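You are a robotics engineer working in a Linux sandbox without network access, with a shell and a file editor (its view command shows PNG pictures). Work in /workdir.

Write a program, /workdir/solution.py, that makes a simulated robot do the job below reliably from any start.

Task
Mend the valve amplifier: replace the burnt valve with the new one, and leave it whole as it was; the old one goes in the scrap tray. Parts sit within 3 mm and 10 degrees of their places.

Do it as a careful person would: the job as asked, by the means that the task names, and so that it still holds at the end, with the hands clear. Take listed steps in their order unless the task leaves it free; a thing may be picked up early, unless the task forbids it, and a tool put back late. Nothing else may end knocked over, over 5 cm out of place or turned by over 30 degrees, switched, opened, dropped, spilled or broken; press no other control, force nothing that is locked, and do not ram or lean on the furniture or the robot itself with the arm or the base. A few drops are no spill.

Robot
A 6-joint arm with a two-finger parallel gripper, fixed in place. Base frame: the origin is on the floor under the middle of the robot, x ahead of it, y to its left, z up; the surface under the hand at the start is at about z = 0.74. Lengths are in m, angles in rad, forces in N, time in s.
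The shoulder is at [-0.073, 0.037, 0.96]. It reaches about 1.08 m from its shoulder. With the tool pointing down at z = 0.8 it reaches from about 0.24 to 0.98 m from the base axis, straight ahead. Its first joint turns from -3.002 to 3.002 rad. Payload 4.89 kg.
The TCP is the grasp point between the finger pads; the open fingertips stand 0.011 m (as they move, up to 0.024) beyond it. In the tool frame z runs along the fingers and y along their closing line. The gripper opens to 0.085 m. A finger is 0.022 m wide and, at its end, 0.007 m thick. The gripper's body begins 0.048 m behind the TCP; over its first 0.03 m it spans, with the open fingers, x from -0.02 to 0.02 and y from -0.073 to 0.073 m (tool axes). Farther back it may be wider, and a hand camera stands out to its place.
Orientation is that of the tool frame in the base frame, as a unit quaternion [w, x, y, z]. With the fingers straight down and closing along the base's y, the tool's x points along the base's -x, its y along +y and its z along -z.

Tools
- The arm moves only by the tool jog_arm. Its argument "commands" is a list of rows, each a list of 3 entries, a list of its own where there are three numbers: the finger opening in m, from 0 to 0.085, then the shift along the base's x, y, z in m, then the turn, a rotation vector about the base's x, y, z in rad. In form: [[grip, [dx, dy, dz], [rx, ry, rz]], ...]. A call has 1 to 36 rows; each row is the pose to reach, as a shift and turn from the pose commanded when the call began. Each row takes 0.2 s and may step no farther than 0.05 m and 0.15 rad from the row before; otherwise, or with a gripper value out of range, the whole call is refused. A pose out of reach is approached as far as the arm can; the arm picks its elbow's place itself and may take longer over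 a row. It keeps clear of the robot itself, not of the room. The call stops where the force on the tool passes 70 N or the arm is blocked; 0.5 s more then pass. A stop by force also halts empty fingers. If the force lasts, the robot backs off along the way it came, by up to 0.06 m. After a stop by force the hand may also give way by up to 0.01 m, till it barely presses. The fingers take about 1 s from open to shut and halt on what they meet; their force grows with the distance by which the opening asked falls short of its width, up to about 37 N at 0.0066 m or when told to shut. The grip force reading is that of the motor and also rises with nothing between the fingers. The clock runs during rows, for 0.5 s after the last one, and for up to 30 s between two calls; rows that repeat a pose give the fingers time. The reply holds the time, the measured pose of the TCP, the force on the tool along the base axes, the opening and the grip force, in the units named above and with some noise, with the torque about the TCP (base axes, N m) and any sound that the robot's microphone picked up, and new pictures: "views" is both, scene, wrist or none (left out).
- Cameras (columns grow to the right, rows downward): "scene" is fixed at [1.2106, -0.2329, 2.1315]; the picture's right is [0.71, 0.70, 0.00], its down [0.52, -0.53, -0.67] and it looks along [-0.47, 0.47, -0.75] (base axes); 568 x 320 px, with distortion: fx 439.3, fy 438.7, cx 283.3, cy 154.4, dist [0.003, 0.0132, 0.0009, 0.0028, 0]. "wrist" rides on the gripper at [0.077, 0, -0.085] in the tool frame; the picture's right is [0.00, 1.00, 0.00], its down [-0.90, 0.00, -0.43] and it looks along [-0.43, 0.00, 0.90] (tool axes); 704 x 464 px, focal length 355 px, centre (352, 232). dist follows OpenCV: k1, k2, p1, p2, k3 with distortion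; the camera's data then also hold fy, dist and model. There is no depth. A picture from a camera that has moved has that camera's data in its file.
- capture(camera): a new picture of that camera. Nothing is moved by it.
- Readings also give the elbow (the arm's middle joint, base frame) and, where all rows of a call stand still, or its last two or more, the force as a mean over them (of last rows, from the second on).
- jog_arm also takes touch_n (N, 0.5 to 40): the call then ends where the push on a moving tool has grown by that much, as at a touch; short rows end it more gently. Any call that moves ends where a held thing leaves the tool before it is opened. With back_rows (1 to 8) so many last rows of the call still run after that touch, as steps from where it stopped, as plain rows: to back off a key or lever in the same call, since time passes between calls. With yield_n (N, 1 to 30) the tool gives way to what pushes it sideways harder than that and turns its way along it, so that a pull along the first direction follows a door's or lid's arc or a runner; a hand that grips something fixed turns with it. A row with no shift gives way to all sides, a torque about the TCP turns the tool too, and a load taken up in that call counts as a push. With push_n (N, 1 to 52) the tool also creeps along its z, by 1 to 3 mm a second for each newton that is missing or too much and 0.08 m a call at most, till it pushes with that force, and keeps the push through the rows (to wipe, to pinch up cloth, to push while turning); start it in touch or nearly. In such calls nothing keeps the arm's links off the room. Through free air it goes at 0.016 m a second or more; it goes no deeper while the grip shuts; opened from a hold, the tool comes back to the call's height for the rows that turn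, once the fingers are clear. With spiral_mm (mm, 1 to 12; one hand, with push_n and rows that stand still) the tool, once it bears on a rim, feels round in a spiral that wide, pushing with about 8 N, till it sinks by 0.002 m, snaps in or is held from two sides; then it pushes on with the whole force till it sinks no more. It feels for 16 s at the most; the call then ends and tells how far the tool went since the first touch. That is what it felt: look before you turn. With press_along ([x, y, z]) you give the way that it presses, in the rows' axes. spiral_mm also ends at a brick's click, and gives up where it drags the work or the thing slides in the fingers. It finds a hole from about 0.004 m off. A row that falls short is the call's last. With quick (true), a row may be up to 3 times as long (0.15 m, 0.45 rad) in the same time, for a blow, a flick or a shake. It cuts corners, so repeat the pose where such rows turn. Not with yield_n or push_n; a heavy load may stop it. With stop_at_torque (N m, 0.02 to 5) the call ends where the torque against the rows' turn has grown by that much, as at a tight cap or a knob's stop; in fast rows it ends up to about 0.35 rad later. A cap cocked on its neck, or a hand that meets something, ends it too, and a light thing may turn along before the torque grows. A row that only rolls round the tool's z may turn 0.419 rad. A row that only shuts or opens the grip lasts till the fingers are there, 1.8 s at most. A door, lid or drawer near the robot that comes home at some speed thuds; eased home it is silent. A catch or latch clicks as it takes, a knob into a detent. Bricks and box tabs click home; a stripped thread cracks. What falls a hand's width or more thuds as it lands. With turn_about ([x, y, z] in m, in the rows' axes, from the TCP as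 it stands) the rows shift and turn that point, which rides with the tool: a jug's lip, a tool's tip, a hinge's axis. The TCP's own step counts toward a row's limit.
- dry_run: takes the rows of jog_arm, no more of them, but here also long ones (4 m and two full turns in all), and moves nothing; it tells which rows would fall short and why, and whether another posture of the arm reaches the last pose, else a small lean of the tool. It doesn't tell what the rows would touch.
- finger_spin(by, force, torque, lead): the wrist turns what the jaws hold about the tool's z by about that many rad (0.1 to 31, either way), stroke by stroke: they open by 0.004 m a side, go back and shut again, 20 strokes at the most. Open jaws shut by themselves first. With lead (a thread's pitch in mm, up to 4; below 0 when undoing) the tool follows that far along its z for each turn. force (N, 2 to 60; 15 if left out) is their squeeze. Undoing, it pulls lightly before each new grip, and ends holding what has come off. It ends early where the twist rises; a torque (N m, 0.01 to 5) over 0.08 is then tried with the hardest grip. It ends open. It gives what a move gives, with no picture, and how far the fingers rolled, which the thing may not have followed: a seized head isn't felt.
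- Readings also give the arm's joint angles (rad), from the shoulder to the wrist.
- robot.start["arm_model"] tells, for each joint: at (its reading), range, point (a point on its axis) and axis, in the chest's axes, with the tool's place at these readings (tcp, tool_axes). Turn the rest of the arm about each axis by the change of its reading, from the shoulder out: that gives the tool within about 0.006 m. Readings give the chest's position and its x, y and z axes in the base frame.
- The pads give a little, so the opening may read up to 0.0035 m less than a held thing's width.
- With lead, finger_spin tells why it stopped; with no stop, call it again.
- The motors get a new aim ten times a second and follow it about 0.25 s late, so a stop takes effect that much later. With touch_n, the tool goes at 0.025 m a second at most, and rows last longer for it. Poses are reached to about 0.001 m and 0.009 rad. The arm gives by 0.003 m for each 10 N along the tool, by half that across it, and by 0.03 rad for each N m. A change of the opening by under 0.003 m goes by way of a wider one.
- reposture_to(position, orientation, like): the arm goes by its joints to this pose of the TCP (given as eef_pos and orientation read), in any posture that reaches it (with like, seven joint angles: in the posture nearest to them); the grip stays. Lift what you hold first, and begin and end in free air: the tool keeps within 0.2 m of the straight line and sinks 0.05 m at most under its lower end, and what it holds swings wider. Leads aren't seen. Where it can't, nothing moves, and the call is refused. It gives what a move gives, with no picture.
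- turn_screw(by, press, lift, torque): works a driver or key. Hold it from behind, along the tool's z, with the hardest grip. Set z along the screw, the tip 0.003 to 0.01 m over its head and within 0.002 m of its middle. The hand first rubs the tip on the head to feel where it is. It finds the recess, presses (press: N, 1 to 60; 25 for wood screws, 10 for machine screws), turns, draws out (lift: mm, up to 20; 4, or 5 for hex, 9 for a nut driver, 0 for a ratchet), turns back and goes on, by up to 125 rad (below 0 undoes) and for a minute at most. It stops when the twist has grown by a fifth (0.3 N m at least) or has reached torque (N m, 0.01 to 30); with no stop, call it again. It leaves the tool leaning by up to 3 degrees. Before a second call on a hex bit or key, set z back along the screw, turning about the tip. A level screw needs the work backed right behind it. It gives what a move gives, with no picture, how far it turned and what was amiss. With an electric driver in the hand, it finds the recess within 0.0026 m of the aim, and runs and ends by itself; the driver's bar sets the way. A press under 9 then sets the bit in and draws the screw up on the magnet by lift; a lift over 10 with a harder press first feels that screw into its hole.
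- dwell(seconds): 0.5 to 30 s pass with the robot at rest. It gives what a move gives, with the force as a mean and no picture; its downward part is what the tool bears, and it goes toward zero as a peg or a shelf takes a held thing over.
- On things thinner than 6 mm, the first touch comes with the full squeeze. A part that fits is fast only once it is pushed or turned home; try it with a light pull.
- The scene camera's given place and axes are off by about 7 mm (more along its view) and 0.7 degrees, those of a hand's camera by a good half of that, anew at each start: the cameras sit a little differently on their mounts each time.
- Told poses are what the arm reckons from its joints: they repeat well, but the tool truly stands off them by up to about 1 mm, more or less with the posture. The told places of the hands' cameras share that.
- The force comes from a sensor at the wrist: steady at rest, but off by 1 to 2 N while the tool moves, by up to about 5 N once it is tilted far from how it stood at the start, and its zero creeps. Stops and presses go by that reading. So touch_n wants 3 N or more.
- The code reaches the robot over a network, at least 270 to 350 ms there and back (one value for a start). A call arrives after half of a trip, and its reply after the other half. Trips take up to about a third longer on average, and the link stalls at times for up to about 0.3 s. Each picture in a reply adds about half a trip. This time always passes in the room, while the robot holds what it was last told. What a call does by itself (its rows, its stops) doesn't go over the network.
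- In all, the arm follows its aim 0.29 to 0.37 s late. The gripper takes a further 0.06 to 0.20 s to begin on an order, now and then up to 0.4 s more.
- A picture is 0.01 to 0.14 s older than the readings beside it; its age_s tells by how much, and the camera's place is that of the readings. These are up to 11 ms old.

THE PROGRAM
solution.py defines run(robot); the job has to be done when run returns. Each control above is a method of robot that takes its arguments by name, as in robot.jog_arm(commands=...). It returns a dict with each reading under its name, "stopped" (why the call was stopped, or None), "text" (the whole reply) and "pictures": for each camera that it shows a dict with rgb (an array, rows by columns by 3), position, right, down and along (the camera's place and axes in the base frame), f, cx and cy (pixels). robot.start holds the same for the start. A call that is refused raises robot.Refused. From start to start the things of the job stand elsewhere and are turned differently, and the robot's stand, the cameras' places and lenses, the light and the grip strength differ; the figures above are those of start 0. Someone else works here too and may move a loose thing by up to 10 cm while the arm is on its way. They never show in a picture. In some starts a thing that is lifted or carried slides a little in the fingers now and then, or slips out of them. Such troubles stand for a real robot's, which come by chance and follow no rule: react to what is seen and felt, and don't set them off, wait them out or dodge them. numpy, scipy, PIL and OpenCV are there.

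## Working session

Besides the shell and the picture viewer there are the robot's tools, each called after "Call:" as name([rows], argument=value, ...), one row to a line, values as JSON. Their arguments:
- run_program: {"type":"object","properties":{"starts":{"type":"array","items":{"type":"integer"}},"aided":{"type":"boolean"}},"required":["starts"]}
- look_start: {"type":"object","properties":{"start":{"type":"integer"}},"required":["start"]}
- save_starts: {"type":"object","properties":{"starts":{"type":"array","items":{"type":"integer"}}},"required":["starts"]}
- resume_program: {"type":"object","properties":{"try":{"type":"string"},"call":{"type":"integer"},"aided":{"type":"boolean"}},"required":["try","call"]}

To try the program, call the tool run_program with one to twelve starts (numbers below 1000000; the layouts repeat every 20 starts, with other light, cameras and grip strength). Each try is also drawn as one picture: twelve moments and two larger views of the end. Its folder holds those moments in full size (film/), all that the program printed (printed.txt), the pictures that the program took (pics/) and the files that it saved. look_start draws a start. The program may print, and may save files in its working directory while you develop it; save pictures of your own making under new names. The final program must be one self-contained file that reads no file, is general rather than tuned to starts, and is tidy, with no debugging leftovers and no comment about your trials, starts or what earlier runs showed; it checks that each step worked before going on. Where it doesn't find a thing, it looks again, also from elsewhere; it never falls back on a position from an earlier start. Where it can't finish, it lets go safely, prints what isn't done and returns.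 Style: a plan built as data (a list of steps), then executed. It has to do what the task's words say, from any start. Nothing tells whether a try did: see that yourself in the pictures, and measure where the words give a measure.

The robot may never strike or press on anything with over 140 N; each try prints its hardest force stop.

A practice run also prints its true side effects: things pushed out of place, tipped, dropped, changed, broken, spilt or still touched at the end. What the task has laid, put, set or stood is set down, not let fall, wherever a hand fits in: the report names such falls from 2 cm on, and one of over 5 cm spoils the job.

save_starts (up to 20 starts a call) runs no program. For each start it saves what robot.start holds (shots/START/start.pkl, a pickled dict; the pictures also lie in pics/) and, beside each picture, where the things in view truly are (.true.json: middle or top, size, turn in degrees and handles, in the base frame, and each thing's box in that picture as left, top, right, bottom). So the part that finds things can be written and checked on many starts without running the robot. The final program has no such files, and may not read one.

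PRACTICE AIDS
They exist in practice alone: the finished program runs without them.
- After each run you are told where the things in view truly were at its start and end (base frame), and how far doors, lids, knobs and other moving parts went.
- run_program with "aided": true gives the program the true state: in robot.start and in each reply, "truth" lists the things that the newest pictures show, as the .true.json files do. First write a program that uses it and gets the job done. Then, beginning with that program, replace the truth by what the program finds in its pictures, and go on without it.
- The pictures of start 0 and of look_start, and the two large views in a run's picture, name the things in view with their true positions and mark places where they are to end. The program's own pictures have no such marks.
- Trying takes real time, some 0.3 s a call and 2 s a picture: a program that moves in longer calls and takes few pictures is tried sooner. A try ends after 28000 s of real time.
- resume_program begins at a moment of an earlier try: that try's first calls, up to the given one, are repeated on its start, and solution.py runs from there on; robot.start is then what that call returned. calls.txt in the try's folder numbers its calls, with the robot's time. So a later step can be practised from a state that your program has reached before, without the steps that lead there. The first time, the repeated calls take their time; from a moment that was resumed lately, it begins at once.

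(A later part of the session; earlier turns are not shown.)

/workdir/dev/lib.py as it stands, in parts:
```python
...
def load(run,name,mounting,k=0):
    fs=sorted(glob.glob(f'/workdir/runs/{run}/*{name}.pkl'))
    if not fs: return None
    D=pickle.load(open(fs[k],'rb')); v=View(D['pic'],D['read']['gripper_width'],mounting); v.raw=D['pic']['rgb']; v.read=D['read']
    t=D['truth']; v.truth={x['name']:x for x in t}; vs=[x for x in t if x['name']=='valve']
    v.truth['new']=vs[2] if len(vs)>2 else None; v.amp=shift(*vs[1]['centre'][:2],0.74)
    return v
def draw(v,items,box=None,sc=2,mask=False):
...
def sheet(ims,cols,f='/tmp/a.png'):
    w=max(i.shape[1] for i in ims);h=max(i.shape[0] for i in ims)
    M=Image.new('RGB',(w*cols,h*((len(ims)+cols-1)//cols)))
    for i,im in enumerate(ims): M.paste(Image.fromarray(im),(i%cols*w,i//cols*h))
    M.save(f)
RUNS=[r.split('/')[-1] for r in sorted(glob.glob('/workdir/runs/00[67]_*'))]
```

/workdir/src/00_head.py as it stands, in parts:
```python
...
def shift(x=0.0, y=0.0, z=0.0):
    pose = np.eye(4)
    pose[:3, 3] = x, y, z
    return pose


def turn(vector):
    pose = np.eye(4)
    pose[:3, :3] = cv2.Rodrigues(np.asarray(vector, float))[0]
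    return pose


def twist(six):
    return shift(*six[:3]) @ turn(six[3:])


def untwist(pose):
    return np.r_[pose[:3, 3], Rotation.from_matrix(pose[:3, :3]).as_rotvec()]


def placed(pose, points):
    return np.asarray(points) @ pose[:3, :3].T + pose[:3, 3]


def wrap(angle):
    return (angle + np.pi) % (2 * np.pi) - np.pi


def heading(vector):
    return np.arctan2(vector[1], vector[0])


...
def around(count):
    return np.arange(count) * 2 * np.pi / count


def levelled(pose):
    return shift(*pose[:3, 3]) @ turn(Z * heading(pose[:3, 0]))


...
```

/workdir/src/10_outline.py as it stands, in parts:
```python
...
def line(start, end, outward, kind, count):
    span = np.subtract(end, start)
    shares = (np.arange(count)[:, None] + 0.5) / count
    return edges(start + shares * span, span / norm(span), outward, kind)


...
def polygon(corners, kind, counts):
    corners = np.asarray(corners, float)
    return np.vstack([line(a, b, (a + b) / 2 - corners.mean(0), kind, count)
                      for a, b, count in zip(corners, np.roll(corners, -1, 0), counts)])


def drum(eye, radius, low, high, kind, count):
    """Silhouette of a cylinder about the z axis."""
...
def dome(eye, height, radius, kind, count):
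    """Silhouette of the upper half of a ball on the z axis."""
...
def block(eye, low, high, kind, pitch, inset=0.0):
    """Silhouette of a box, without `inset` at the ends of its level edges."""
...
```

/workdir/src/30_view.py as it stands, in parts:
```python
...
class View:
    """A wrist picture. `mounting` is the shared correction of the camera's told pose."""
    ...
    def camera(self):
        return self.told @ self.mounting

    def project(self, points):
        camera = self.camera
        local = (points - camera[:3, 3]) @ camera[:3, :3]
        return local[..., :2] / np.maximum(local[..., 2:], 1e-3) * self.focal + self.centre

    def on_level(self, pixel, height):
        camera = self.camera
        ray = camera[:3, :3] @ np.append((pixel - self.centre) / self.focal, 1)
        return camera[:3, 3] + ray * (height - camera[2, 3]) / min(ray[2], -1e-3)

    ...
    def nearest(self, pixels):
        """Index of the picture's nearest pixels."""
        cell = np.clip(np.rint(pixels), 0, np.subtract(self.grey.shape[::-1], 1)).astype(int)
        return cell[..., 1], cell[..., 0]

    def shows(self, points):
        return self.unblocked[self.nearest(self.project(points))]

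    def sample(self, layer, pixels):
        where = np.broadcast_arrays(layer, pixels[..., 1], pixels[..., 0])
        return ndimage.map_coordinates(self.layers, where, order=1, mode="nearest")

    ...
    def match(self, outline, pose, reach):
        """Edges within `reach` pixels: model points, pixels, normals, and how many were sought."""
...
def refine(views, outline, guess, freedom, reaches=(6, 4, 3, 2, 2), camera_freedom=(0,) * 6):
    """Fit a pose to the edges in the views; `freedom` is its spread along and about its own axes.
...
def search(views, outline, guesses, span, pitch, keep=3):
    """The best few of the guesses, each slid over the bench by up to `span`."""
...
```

View /tmp/a.png

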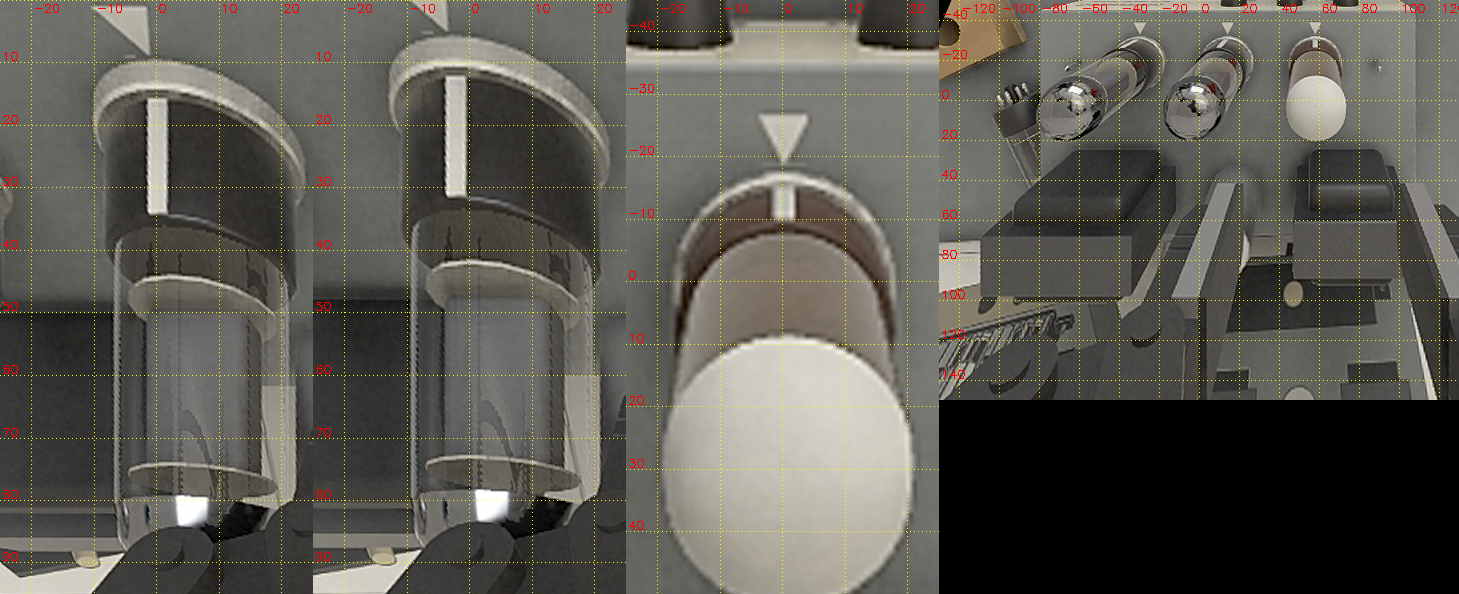

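```bash
cd /workdir; cat > /tmp/a.py <<'E'
exec(open('dev/lib.py').read())
C=pickle.load(open('dev/cal0.pkl','rb'))
v=load('007_start15','s0',C['007_start15']); L=shift(.477,.767,.74)@turn(Z*np.radians(-3))
for px in ((1490-1266,293),(1737-1266,305)): print(placed(inv(L),v.on_level(np.array(px)/.9,.742)))
for px in ((1395-1266,66),(1890-1266,68),(1445-1266,262)): print('table',placed(inv(v.amp),v.on_level(np.array(px)/.9,.74)))
D=pickle.load(open('runs/002_start2/leaf.pkl','rb')); v=View(D['pic'],.085,C['006_start2']); L=shift(.455,.898,.74)@turn(Z*np.radians(3))
for px in ((302,308),(645,296)): print(placed(inv(L),v.on_level(np.array(px)/1.3,.742)))
for px in ((282,395),(657,395)):
  for z in (.78,.8,.82,.84,.86,.88): print(placed(inv(L),v.on_level(np.array(px)/1.3,z)))
# colours
for r in RUNS:
    v=load(r,'s0',C[r]); f=lambda p:v.rgb[v.nearest(v.project(np.array(p)))].round().astype(int)
    t=np.array(v.truth['scrap']['top']); st=v.truth.get('valve stand')
    print(r,'table',f(placed(v.amp,(-.3,0,0))),f(placed(v.amp,(.2,0,0))),'knob',f(placed(v.amp,(0,0,.172))),'cage',f(placed(v.amp,(.04,0,.152))),'tray',f(t),'stand',st and f(np.array(st['centre'])+(.02,0,.012)),'floor',f(placed(v.amp,(.35,0,0))),'leaf',f(placed(v.amp,(-.03,.2,.1))))
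E
python3 /tmp/a.py
```

```text
[ 0.2126 -0.0953  0.002 ]
[-0.2251 -0.0918  0.002 ]
table [ 0.2682 -0.2274  0.    ]
table [-0.4675 -0.2257  0.    ]
table [0.2274 0.0829 0.    ]
[ 0.2118 -0.0928  0.002 ]
[-0.2128 -0.0957  0.002 ]
[0.2656 0.0358 0.04  ]
[0.2516 0.0083 0.06  ]
[ 0.2376 -0.0192  0.08  ]
[ 0.2236 -0.0467  0.1   ]
[ 0.2097 -0.0741  0.12  ]
[ 0.1957 -0.1016  0.14  ]
[-0.2537  0.0571  0.04  ]
[-0.2402  0.0284  0.06  ]
[-0.2268 -0.0002  0.08  ]
[-0.2134 -0.0288  0.1   ]
[-0.2    -0.0574  0.12  ]
[-0.1866 -0.086   0.14  ]
006_start0 table [113 119 116] [102 109 104] knob [182 176 144] cage [55 56 54] tray [121  52  45] stand [159 126  81] floor [139 133 113] leaf [78 81 76]
006_start2 table [93 93 84] [97 97 88] knob [165 151 117] cage [49 46 40] tray [103  37  29] stand [130  98  58] floor [182 168 137] leaf [133 125 106]
006_start3 table [110 115 113] [108 110 109] knob [191 179 145] cage [55 55 51] tray [135  57  49] stand [163 127  81] floor [186 178 156] leaf [48 47 45]
006_start4 table [ 98 103 101] [88 93 90] knob [166 158 131] cage [50 50 49] tray [101  41  34] stand [129 101  64] floor [152 144 125] leaf [31 30 28]
007_start1 table [86 88 87] [86 90 88] knob [152 144 121] cage [44 44 42] tray [99 39 34] stand [133 107  72] floor [103  97  82] leaf [23 23 22]
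007_start10 table [82 85 83] [101 103 102] knob [169 161 130] cage [47 48 45] tray [114  46  39] stand [142 109  70] floor [166 158 139] leaf [67 72 66]
007_start11 table [75 77 75] [80 83 81] knob [140 131 106] cage [39 37 36] tray [89 34 29] stand [113  87  56] floor [129 121 105] leaf [36 37 35]
007_start13 table [110 116 121] [108 113 118] knob [186 178 157] cage [50 50 50] tray [106  41  39] stand [160 128  89] floor [187 183 167] leaf [34 35 36]
007_start15 table [91 92 88] [88 89 84] knob [155 143 114] cage [43 41 37] tray [110  46  39] stand None floor [117 109  91] leaf [64 66 59]
007_start16 table [101 101  96] [86 87 83] knob [164 152 121] cage [47 45 41] tray [86 30 24] stand [142 107  66] floor [130 119 100] leaf [137 130 117]
007_start17 table [91 93 89] [87 89 85] knob [163 152 123] cage [47 46 42] tray [106  42  36] stand [136 105  66] floor [126 117  97] leaf [106 105  93]
007_start19 table [85 89 89] [74 77 77] knob [142 136 114] cage [40 39 38] tray [90 36 32] stand [118  93  60] floor [97 93 80] leaf [35 35 34]
007_start5 table [134 139 134] [131 135 130] knob [224 211 175] cage [67 66 62] tray [123  50  41] stand [176 139  88] floor [166 154 132] leaf [178 173 158]
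007_start6 table [126 126 110] [121 121 104] knob [215 196 148] cage [65 62 54] tray [141  55  42] stand [176 135  77] floor [199 185 147] leaf [56 54 46]
007_start8 table [78 86 78] [81 87 79] knob [141 137 105] cage [36 37 33] tray [92 38 30] stand [120  97  59] floor [129 126 100] leaf [20 23 21]
007_start9 table [83 80 76] [78 75 72] knob [143 129 100] cage [38 37 33] tray [97 38 31] stand [118  88  53] floor [126 114  93] leaf [128 119 104]
```

```bash
cd /workdir; cat > src/20_models.py <<'E'
# ------------------------------------------------------------------- parts
# Each part's frame lies at its foot. The amplifier's lies under its middle
# socket, with the front and the arrows towards -y; a valve's stripe faces -y.

DECK = 0.056                    # top of the chassis
SOCKETS = (-0.058, 0.0, 0.058)  # along the amplifier's x
SOCKET_TOP = 0.060
SPIGOT = 0.014                  # what a valve sinks into a socket or the stand
VALVE_RADIUS, GLASS_RADIUS = 0.016, 0.0145
COLLAR, DOME = 0.025, 0.0775    # middles of a valve's black base and of its dome
VALVE_MIDDLE = 0.046
CAGE = np.array([0.088, 0.028, 0.096])    # half length, half width, height
KNOB, KNOB_RADIUS = 0.110, 0.011
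TRAY = np.array([0.070, 0.0425, 0.032])
TRAY_FLOOR = 0.004
STAND = np.array([0.035, 0.030, 0.024])
LEAFLET_LEAN = 0.3


def cage_outline(eye):
    lid = CAGE * [(-1, -1, 1), (1, -1, 1), (1, 1, 1), (-1, 1, 1)]
    parts = [block(eye, CAGE * (-1, -1, 0), CAGE, DARK, 0.007)]
    if eye[2] > CAGE[2]:
        rim = polygon(lid, EITHER, (16, 6, 16, 6))
        parts.append(rim[((eye - rim[:, :3]) * rim[:, 6:9]).sum(1) > 0])
    if eye[2] > KNOB - 0.3 * abs(eye[1]):
        parts.append(drum(eye, KNOB_RADIUS, KNOB - 0.0055, KNOB + 0.0055, BRIGHT, 12))
    return np.vstack(parts)


def chassis_outline(eye):
    """The front panel and the top of the capacitor."""
    can = np.array([0.006, 0.084, 0.107])
    panel = [(x, -0.0345, z) for x, z in ((-0.125, 0.007), (0.125, 0.007), (0.125, DECK), (-0.125, DECK))]
    parts = []
    if eye[1] > -0.06 - 0.2 * eye[2]:
        parts.append(arc(can, 0.0163, heading(can - eye), 1.5, BRIGHT, 14))
    if eye[1] < -0.06:
        parts.append(polygon(panel, BRIGHT, (24, 8, 36, 8)))
    return np.vstack(parts)


def caged_amplifier_outline(eye):
    cage = cage_outline(eye - Z * DECK)
    cage[:, 2] += DECK
    return np.vstack([chassis_outline(eye), cage])


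def open_amplifier_outline(eye):
    arrow = np.array([(-0.004, -0.0265, DECK), (0.004, -0.0265, DECK), (0, -0.0185, DECK)])
    return np.vstack([chassis_outline(eye)] + [polygon(arrow + X * x, BRIGHT, (3, 3, 3)) for x in SOCKETS])


def socket_outline(eye):
    """An empty socket, in the frame of the valve that belongs in it."""
    return drum(eye, 0.0175, SPIGOT - 0.0037, SPIGOT - 0.0003, BRIGHT, 24)


def in_sight(rows, eye, heights, radius):
    """The rows that are not hidden behind balls at these heights on the z axis."""
    rays = (eye - rows[:, :3]) / norm(eye - rows[:, :3], axis=1, keepdims=True)
    to_balls = np.outer(heights, Z)[:, None] - rows[:, :3]
    ahead = (to_balls * rays).sum(2)
    return rows[~((ahead > 0) & ((to_balls ** 2).sum(2) - ahead ** 2 < radius ** 2)).any(0)]


def glass_sides(eye, count):
    rows = drum(eye, GLASS_RADIUS, 0.038, DOME, EITHER, count)
    return rows[rows[:, 5] == 1]


def valve_outline(eye):
    base = drum(eye, VALVE_RADIUS, SPIGOT + 0.0005, 0.0355, DARK, 16)
    discs = [arc(Z * height, 0.012, heading(eye), 1.3, BRIGHT, 8) for height in (0.0415, 0.073)]
    return np.vstack([in_sight(base, eye, (0.052, 0.064, DOME), 0.0135),
                      in_sight(np.vstack(discs), eye, (DOME + 0.007,), 0.010),
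                      glass_sides(eye, 10), dome(eye, DOME, GLASS_RADIUS, EITHER, 28)])


def striped_valve_outline(eye):
    stripe = [(x, -0.0162, z) for x, z in ((-0.0015, 0.016), (0.0015, 0.016), (0.0015, 0.034), (-0.0015, 0.034))]
    return np.vstack([valve_outline(eye), polygon(stripe, BRIGHT, (3, 7, 3, 7))])


def burnt_valve_outline(eye):
    base = drum(eye, VALVE_RADIUS, SPIGOT + 0.0005, 0.0355, EITHER, 12)
    return np.vstack([in_sight(base, eye, (0.040, 0.052, 0.064, DOME), GLASS_RADIUS),
                      arc(Z * 0.036, 0.015, heading(eye), 1.0, EITHER, 8),
                      arc(Z * DOME, GLASS_RADIUS, heading(eye), 1.2, EITHER, 12),
                      glass_sides(eye, 16), dome(eye, DOME, GLASS_RADIUS, EITHER, 28)])


def tray_outline(eye):
    return block(eye, TRAY * (-1, -1, 0.3), TRAY, WARM, 0.005, inset=0.012)


def stand_outline(eye):
    return np.vstack([block(eye, STAND * (-1, -1, 0), STAND, WARM, 0.005),
                      arc(Z * STAND[2], 0.0108, 0, np.pi, DARK, 30)])


def leaflet_outline(_):
    """The foot and the sides of the leaning card."""
    up = 0.2 * np.array([0, np.sin(LEAFLET_LEAN), np.cos(LEAFLET_LEAN)])
    return np.vstack([line(-0.21 * X, 0.21 * X, -up, BRIGHT, 40)]
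                     + [line(end * X, end * X + up, end * X, BRIGHT, 20) for end in (-0.21, 0.21)])


E
cat > src/25_hand.py <<'E'
# -------------------------------------------------------- hand and obstacles

CAMERA = shift(0.077, 0, -0.085) @ turn(Y * -0.4451) @ turn(Z * QUARTER)


def fingertip(opening):
    """How far the fingertips stand beyond the TCP."""
    return np.sqrt(0.0571 ** 2 - (opening / 2 - 0.0049) ** 2) - 0.032


def finger_balls(opening):
    """Centres (tool frame) and radii of balls that fill the two fingers."""
    tip, inner = fingertip(opening), opening / 2
    balls = [(x, inner + 0.0037, tip - back, 0.004)
             for x in (-0.0075, 0, 0.0075) for back in np.arange(0.0035, 0.04, 0.0055)]
    balls += [(x, inner + out, tip - back, radius) for x in (-0.007, 0.007)
              for out, back, radius in ((0.009, 0.024, 0.005), (0.009, 0.032, 0.005),
                                        (0.009, 0.044, 0.009), (0.017, 0.047, 0.008),
                                        (0.025, 0.051, 0.008))]
    balls = np.vstack([balls, np.multiply(balls, (1, -1, 1, 1))])
    return balls[:, :3], balls[:, 3]


E
cat > src/40_find.py <<'E'
# ---------------------------------------------------------- finding things

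FLAT = (0.01, 0.01, 0.001, 0.005, 0.005, 0.2)      # freedoms for refine()
UPRIGHT = (0.01, 0.01, 0.001, 0.01, 0.01, 0)
LYING = (0.001, 0.01, 0.01, 0.2, 0.01, 0)
LOOSE = (0.01, 0.01, 0.01, 0.15, 0.15, 0.15)


def blobs(views, weights, level, radius, count):
    """Places on a level where a mix of the colours stands out from its surroundings."""
    pitch = radius / 4
    steps = np.arange(-0.5, 0.5, pitch)
    found = []
    for view in views:
        grid = view.on_level(view.centre, level) + steps[:, None, None] * X + steps[:, None] * Y
        pixels = view.project(grid).astype(np.float32)
        flat = cv2.remap(np.log(view.rgb + 15) @ np.float32(weights), pixels, None,
                         cv2.INTER_LINEAR, borderMode=cv2.BORDER_REPLICATE)
        flat = cv2.GaussianBlur(flat, (0, 0), 1.5)
        ring = [np.roll(flat, (round(8 * np.cos(a)), round(8 * np.sin(a))), (0, 1)) for a in around(12)]
        height = (flat - np.sort(ring, 0)[8]) * view.shows(grid)
        peaks = (height == ndimage.maximum_filter(height, 7)) & (height > 0.1)
        found += sorted(zip(height[peaks], grid[peaks]), key=lambda peak: -peak[0])[:count]
    places = []
    for _, place in sorted(found, key=lambda peak: -peak[0]):
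        if all(norm(place - other) > radius / 2 for other in places):
            places.append(place)
    return places


def best_fit(views, outline, guesses, span, pitch, freedom):
    fits = [refine(views, outline, guess, freedom) for guess in search(views, outline, guesses, span, pitch)]
    return max(fits, key=lambda fit: fit[1], default=(None, 0.0))


def find_amplifier(view, bench):
    knobs = blobs([view], (1, 1, -1), bench + DECK + KNOB, KNOB_RADIUS, 3)
    guesses = [shift(*knob[:2], bench) @ turn(Z * yaw) for knob in knobs for yaw in around(72)]
    return best_fit([view], caged_amplifier_outline, guesses, 0.004, 0.004, (0.01, 0.01, 0.01, 0.02, 0.02, 0.2))


def find_tray(views, bench):
    guesses = [shift(*place[:2], bench) @ turn(Z * yaw / 2)
               for place in blobs(views, (1, -1, 0), bench + 0.02, 0.05, 2) for yaw in around(24)]
    return best_fit(views, tray_outline, guesses, 0.03, 0.005, FLAT)


def find_stand(views, bench):
    guesses = [shift(*place[:2], bench) @ turn(Z * yaw / 2)
               for place in blobs(views, (0, 1, -1), bench + 0.02, 0.035, 3) for yaw in around(18)]
    return best_fit(views, stand_outline, guesses, 0.024, 0.004, FLAT)


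def find_cage(views, floors, allowed):
    """The cage, standing or on its side on one of the floors."""
    fits = []
    for floor in floors:
        for rest, level, yaws, freedom in (
                (np.eye(4), KNOB, around(36) / 2, FLAT),
                (turn(X * QUARTER), CAGE[1], around(72), (0.01, 0.001, 0.01, 0.02, 0.2, 0.005))):
            guesses = [shift(*knob) @ turn(Z * yaw) @ rest @ shift(z=-KNOB) for knob in
                       filter(allowed, blobs(views, (2, 1, -2), floor + level, KNOB_RADIUS, 4)) for yaw in yaws]
            fits.append(best_fit(views, cage_outline, guesses, 0.004, 0.004, freedom))
    return max(fits, key=lambda fit: fit[1])


def find_valve(views, floors, allowed, burnt=False):
    """A loose valve, standing or lying on one of the floors."""
    outline, mark, weights = (burnt_valve_outline, DOME, Y) if burnt else (valve_outline, COLLAR, -Y)
    fits = []
    for floor in floors:
        for rest, level, yaws, freedom in (
                (np.eye(4), mark, [0], UPRIGHT),
                (turn(Y * (QUARTER + 0.03)), VALVE_RADIUS, around(30), LYING)):
            guesses = [shift(*place) @ turn(Z * yaw) @ rest @ shift(z=-mark) for place in
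                       filter(allowed, blobs(views, weights, floor + level, VALVE_RADIUS, 25)) for yaw in yaws]
            fits.append(best_fit(views, outline, guesses, 0.010, 0.002, freedom))
    return max(fits, key=lambda fit: fit[1])


def find_stripe(views, valve):
    """The valve's pose turned about its axis so that -y meets its white stripe, or None."""
    angles = around(180)
    out = np.column_stack([np.sin(angles), -np.cos(angles), 0 * angles])
    points = out[:, None] * VALVE_RADIUS + np.outer(np.linspace(0.019, 0.031, 7), Z)
    best, found = 0.55, None
    for view in views:
        sight = placed(inv(valve), view.camera[:3, 3]) - points[:, 3]
        seen = ((sight * out).sum(1) > 0.2 * norm(sight, axis=1)) & view.shows(placed(valve, points)).all(1)
        shade = np.log(np.median(view.sample(0, view.project(placed(valve, points))), 1) + 10)
        ridge = ndimage.uniform_filter1d(shade, 3, mode="wrap") - np.maximum(np.roll(shade, 6), np.roll(shade, -6))
        if (ridge * seen).max() > best:
            best, found = (ridge * seen).max(), valve @ turn(Z * angles[np.argmax(ridge * seen)])
    return found


E
cat > /tmp/a.py <<'E'
exec(open('dev/lib.py').read())
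C=pickle.load(open('dev/cal0.pkl','rb'))
def e(p,t,off=0): return ((placed(p,Z*off)-np.array(t.get('centre',t.get('top'))))*1000).round(1)
for r in RUNS:
    t0=time.time()
    m=np.eye(4); V=[load(r,n,m) for n in 's0 s1 c0 c1 c2'.split()]
    a,s=find_amplifier(V[0],.74); out=f'{r[4:]} amp {s:.2f}'
    a=levelled(a); a[2,3]=.74
    a,s=refine(V,caged_amplifier_outline,a,(.01,.01,.003,0,0,.05),(16,12,8,5,3,2,2),(.005,)*3+(.008,)*3)
    out+=f' {s:.2f} {(untwist(inv(V[0].amp)@a)*1000).round(1)[[0,1,2,5]]} cal {((untwist(m)-untwist(C[r]))*1000).round(1)}'
    T=V[0].truth
    p,s=find_tray(V[:2],a[2,3]); out+=f' tray {s:.2f} {e(p,T["scrap"],.004)[:2]} {np.degrees(wrap(2*(heading(p[:3,0])-np.radians(T["scrap"]["yaw"]))))/2:.0f}'
    p,s=find_stand(V[:2],a[2,3]); out+=f' stand {s:.2f} {e(p,T["valve stand"],.012)[:2] if "valve stand" in T else ""}'
    def allowed(q):
        l=placed(inv(a),q); return norm(l[:2])<.6 and not(abs(l[0])<.13 and -.045<l[1]<.12)
    p,s=find_valve(V[:2],[a[2,3]],allowed); out+=f' valve {s:.2f} {e(p,T["new"],.046)} {time.time()-t0:.0f}s'
    print(out)
E
python3 /tmp/a.py
```

```text
start0 amp 0.81 0.77 [ 0.5 -0.6 -0.4  3. ] cal [-0.6  0.2  0.3  3.   0.2  0.1] tray 0.72 [-0.2  0.1] -1 stand 0.76 [ 0.7 -1.7] valve 0.58 [ 0.1 -0.8  0.2] 3s
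start2 amp 0.76 0.72 [ 0.   0.2 -0.2  1.1] cal [-0.5  1.3  0.6  4.1  0.8 -0.5] tray 0.71 [-1.8  0.8] -0 stand 0.74 [ 0.2 -1.1] valve 0.58 [-0.5  0.1  0.1] 3s
start3 amp 0.85 0.76 [ 0.2 -0.8  0.6 -0.1] cal [-0.4  0.5 -1.6  3.4  0.8  1. ] tray 0.68 [-1.4 -0.5] -1 stand 0.83 [-0.  -1.6] valve 0.65 [ 0.4 -2.1  1.5] 3s
start4 amp 0.76 0.76 [ 0.3 -0.7 -0.4  1.4] cal [-0.7  0.5  0.3  4.3  1.  -0.1] tray 0.81 [-0.8 -0.1] 0 stand 0.76 [ 0.6 -1.5] valve 0.54 [531.7 211.4  30.6] 3s
start1 amp 0.78 0.66 [    1.2    -1.5     0.8 -3139.2] cal [-1.2  0.5 -1.6  6.  -0.4 -0.8] tray 0.70 [ 0.4 -2.5] -1 stand 0.92 [ 1.2 -3.1] valve 0.68 [ -3.5 440.2   1.3] 3s
start10 amp 0.83 0.80 [-0.6  0.4  1.   1. ] cal [ 0.5  1.3 -1.1  2.1 -0.   0.3] tray 0.95 [-1.6  0.8] -0 stand 0.79 [-0.8 -0.3] valve 0.78 [-1.6  0.2  2. ] 3s
start11 amp 0.76 0.75 [ 1.4 -0.6 -1.1  1.5] cal [-1.6 -0.9  0.3  0.9  1.3 -0.9] tray 0.96 [ 0.3 -0.1] 0 stand 0.80 [ 1.2 -1.6] valve 0.67 [ 1.4 -1.8 -1.3] 3s
start13 amp 0.84 0.76 [ 0.1 -0.9  0.8  0.5] cal [ 0.2  0.4 -1.2  3.1 -0.4  0.7] tray 0.75 [-1.  -0.9] -1 stand 0.84 [ 0.2 -1.9] valve 0.55 [185.4 283.  -30.2] 3s
start15 amp 0.83 0.78 [ 1.5 -0.4  0.7  0.2] cal [-1.5  0.4 -1.4  2.1  0.8  0.6] tray 0.75 [0.1 0. ] -0 stand 0.83  valve 0.60 [ 0.8 -1.4 -0.3] 4s
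start16 amp 0.81 0.78 [-0.4 -1.   0.2  2.1] cal [-0.  -0.4 -1.3  1.8  1.4  0.4] tray 0.79 [-1.  -0.4] 0 stand 0.83 [-0.8 -2.1] valve 0.68 [-2.2 -1.3  1.1] 3s
start17 amp 0.84 0.75 [ 0.7 -0.3 -0.5  1.6] cal [-1.3 -0.3 -0.1  1.5  1.5 -0.4] tray 0.69 [-0.1  0.5] 0 stand 0.83 [ 0.7 -1.7] valve 0.67 [ 0.5 -1.6 -0.1] 3s
start19 amp 0.83 0.76 [-0.   0.9  0.6  1.6] cal [ 0.   1.6 -0.9  2.2  0.4 -0.8] tray 0.79 [-1.2  1.8] 0 stand 0.84 [ 0.2 -0.2] valve 0.55 [ 2.7 -0.9  0.6] 4s
start5 amp 0.80 0.76 [-0.9 -0.1 -1.7  2.5] cal [ 0.3 -0.7  1.2  1.1  0.9 -2. ] tray 0.89 [-1.7  0.5] 0 stand 0.82 [-1.  -1.3] valve 0.42 [568.1 263.8  -1.8] 4s
start6 amp 0.83 0.72 [ 0.4 -0.2 -1.6  3.4] cal [-0.5 -0.4  1.   2.2  0.2 -1.8] tray 0.77 [-0.6  0.6] 0 stand 0.73 [ 0.8 -1.7] valve 0.63 [ 0.8 -2.  -1.8] 4s
start8 amp 0.86 0.76 [ 0.3  2.2 -0.4  2.8] cal [-0.4  2.1  0.8  1.8 -0.1 -1.6] tray 0.76 [-0.9  3.5] 0 stand 0.76 [0.6 0.9] valve 0.54 [183.1 309.1 -30.7] 4s
start9 amp 0.88 0.79 [ 3.  -0.  -1.2  1.7] cal [-3.2 -0.3  0.5  1.4  0.9 -1.4] tray 0.76 [1.8 0.7] -0 stand 0.78 [ 3.1 -1.3] valve 0.48 [157.9 332.2 -31.5] 4s
```

```bash
cd /workdir; cat > /tmp/a.py <<'E'
exec(open('dev/lib.py').read())
C=pickle.load(open('dev/cal0.pkl','rb'))
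def pad(w,side,d=(0,0,0)):
    tip=fingertip(w); i=w/2
    c=np.array([(0.011,i+.0005,tip-.0375),(0.011,i+.007,tip-.0375),(0.011,i+.007,tip-.004),(0.011,i+.0005,tip-.004)])*(1,side,1)
    return polygon(c,BRIGHT,(4,12,4,12))
ims=[]
for r in RUNS[:8:2]+['007_start9','007_start15']:
    for n in ('c2','k0'):
        v=load(r,n,C[r]); w=v.read['gripper_width']; v.raw=(255*(v.raw/255.)**.7).astype(np.uint8)
        ims.append(draw(v,[(lambda e:pad(w,1),v.hand)],box=66,sc=2.4))
sheet(ims,6)
E
python3 /tmp/a.py
```

```text
(no output)
```

View /tmp/a.png

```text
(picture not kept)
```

```bash
cd /workdir; cat > dev/ba2.py <<'E'
exec(open('dev/lib.py').read())
import copy
C=pickle.load(open('dev/cal0.pkl','rb'))
D=dict(a=.0883,b=.0283,zt=.152,kr=.011,k0=.1605,k1=.1715,pf=-.0345,pz=.056,pl=.125,pz0=.007,cx=.006,cy=.084,cz=.107,cr=.0163,b0=.028,z0=.056,px=.011,pi=.0015,po=.0078,t0=.0385,t1=.0058)
names=list(D); d0=np.array(list(D.values())); nd=len(d0)
def model(d,v):
  a,b,zt,kr,k0,k1,pf,pz,pl,pz0,cx,cy,cz,cr,b0,z0,px,pi,po,t0,t1=d
  def o(eye):
    if v.pad:
        w=v.read['gripper_width']; tip=fingertip(w); i=w/2
        return np.vstack([polygon(np.array([(px,i+pi,tip-t0),(px,i+po,tip-t0),(px,i+po,tip-t1),(px,i+pi,tip-t1)])*(1,s,1),BRIGHT,(4,10,4,10)) for s in (1,-1)])
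    E=[drum(eye,kr,k0,k1,BRIGHT,14)]
    if eye[1]>-.09: E.append(arc((cx,cy,cz),cr,heading(eye-(.009,.08,0))+np.pi,1.5,BRIGHT,14))
    if eye[1]<-.06: E.append(polygon([(-pl,pf,pz0),(pl,pf,pz0),(pl,pf,pz),(-pl,pf,pz)],BRIGHT,(30,8,30,8))); E.append(line((-a,-b0,z0),(a,-b0,z0),-Y-Z,DARK,20))
    if eye[0]<.08: E.append(line((a,-b,zt),(a,b,zt),X,DARK,10))
    if eye[0]>-.08: E.append(line((-a,-b,zt),(-a,b,zt),-X,DARK,10))
    if eye[1]<.02: E.append(line((-a,b,zt),(a,b,zt),Y,DARK,20))
    return np.vstack(E)
  return o
V=[];M=[]
for k,r in enumerate(RUNS):
    m=np.eye(4);M.append(m)
    for n in 's0 s1 c0 c1 c2 n0 n1 n2 k0'.split():
        v=load(r,n,m); v.k=k; v.pad=False; v.name=n; V.append(v); del v.rgb
        if n in('c2','k0','c0'): u=copy.copy(v); u.pad=True; V.append(u)
x=np.r_[d0,np.concatenate([np.r_[untwist(C[r]),0,0,0,0] for r in RUNS])]
def setc(x):
    for k,m in enumerate(M): m[:]=twist(x[nd+10*k:][:6])
def pose(v,x):
    y=x[nd+10*v.k+6:][:4]; return v.hand if v.pad else v.amp@twist([*y[:3],0,0,y[3]])
W=np.array([1e5]*nd+([4e4]*3+[2e4]*3+[2e6]*3+[2e5])*len(RUNS)); W[[2,5,7,15,16]]=1e10
xp=np.r_[d0,np.zeros(len(x)-nd)]
for L in (8,6,4,3,2,2,2):
    setc(x)
    for v in V:
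        o=model(x[:nd],v); v.eye=placed(inv(pose(v,x)),v.camera[:3,3]); P,v.tg,v.n,_=v.match(o,pose(v,x),L); A=o(v.eye)[:,:3]
        v.i=np.array([np.argmin(norm(A-p,axis=1)) for p in P],int); v.P=P
        v.dP=[]
        for i in range(nd):
            B=model(x[:nd]+1e-7*np.eye(nd)[i],v)(v.eye)[:,:3]; v.dP.append((B-A)[v.i]/1e-7 if len(B)==len(A) else 0*P)
        v.dP=np.array(v.dP)
    x0=x.copy()
    def res(x):
        setc(x); return np.concatenate([((v.project(placed(pose(v,x),v.P+np.tensordot(x[:nd]-x0[:nd],v.dP,1)))-v.tg)*v.n).sum(1) for v in V])
    kk=np.concatenate([[v.k]*len(v.i) for v in V]).astype(int)
    r=res(x); J=np.zeros((len(r),len(x)))
    for i in range(nd):
        y=x.copy();y[i]+=1e-5;J[:,i]=(res(y)-r)/1e-5
    for i in range(10):
        y=x.copy();y[nd+i::10]+=1e-5;J[np.arange(len(r)),nd+10*kk+i]=(res(y)-r)/1e-5
    dx=0*x
    for it in range(8):
        w=1/(1+((r+J@dx)/(L/3))**2); dx=-np.linalg.solve(J.T@(J*w[:,None])+np.diag(W),J.T@(w*r)+W*(x-xp))
    x+=dx; print(L,len(r),np.median(abs(res(x))))
print({n:round(float(v),4) for n,v in zip(names,x)}); print((x[nd:].reshape(-1,10)*1000).round(1))
r=res(x); nn=np.concatenate([[v.name+str(v.pad)]*len(v.i) for v in V])
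print({str(n):np.median(abs(r[nn==n])).round(2).item() for n in np.unique(nn)})
pickle.dump(dict(zip(RUNS,M)),open('dev/cal.pkl','wb'))
E
time python3 dev/ba2.py
```

```text
8 16494 0.30900710776738693
6 16097 0.26368735402351245
4 15707 0.25994862899738624
3 15605 0.25745794060390575
2 15418 0.25074181480913904
2 15417 0.250522303462667
2 15416 0.2510371478373656
{'a': 0.0878, 'b': 0.0277, 'zt': 0.152, 'kr': 0.0111, 'k0': 0.1604, 'k1': 0.1715, 'pf': -0.0341, 'pz': 0.056, 'pl': 0.1249, 'pz0': 0.0071, 'cx': 0.0061, 'cy': 0.0851, 'cz': 0.1057, 'cr': 0.0164, 'b0': 0.0339, 'z0': 0.056, 'px': 0.011, 'pi': 0.0014, 'po': 0.0067, 't0': 0.0385, 't1': 0.0035}
[[-0.7  1.8 -7.3 -0.6 -5.6 -4.6  0.3 -0.9 -0.3  1.6]
 [-1.4 -5.3 -6.5 -3.6  1.9 -2.9 -0.1 -0.4  0.2 -0.7]
 [-0.   1.2  2.2 -1.5  2.  -0.8  0.3 -1.3  0.2 -1.6]
 [-1.6 -3.4 -4.5  2.7 -1.4 -0.9  0.3 -1.  -0.3  0.2]
 [ 1.8  2.6 -3.4  9.5  7.2  2.3  1.1 -1.7  0.5 -0.5]
 [-1.5  0.9  4.1 -1.7  3.7  0.8 -0.7  0.2  0.2  0.5]
 [ 4.8 -2.2 -7.7 -2.6  4.8 -2.3  1.3 -0.9 -1.1  1.3]
 [-2.  -3.3  0.6  0.5  1.8 -2.8 -0.  -1.3  0.4 -0.5]
 [ 1.6  0.4 -0.7 -0.   4.6  1.   1.4 -0.7  0.  -0.6]
 [-1.4  0.7 -7.2  0.2 -3.3 -3.8 -0.4 -1.3  0.   0.5]
 [-0.6 -0.5 -0.8  2.2  2.4 -1.9  0.7 -0.7  0.2  0.8]
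 [ 1.   0.5  0.6 -4.4 -2.7  5.4  0.1  0.4 -0.2  1.4]
 [ 1.1  2.2 -5.5  5.6 -1.7  8.7 -0.6 -0.6 -0.8 -0.5]
 [-2.7  4.8  5.  11.1 -2.6 13.1 -0.1 -0.7  0.1  0.5]
 [ 0.2  0.6 -1.7  0.5 -5.1  4.1  0.2  1.7  0.1  0.6]
 [-0.2 -2.3 -8.7  0.1 -5.3  0.7  2.9 -0.5 -0.4  0.2]]
{'c0False': 0.23, 'c0True': 0.22, 'c1False': 0.21, 'c2False': 0.23, 'c2True': 0.18, 'k0False': 0.3, 'k0True': 0.31, 'n0False': 0.23, 'n1False': 0.23, 'n2False': 0.26, 's0False': 0.22, 's1False': 0.3}
real	0m12.962s
user	0m13.448s
sys	0m0.867s
```

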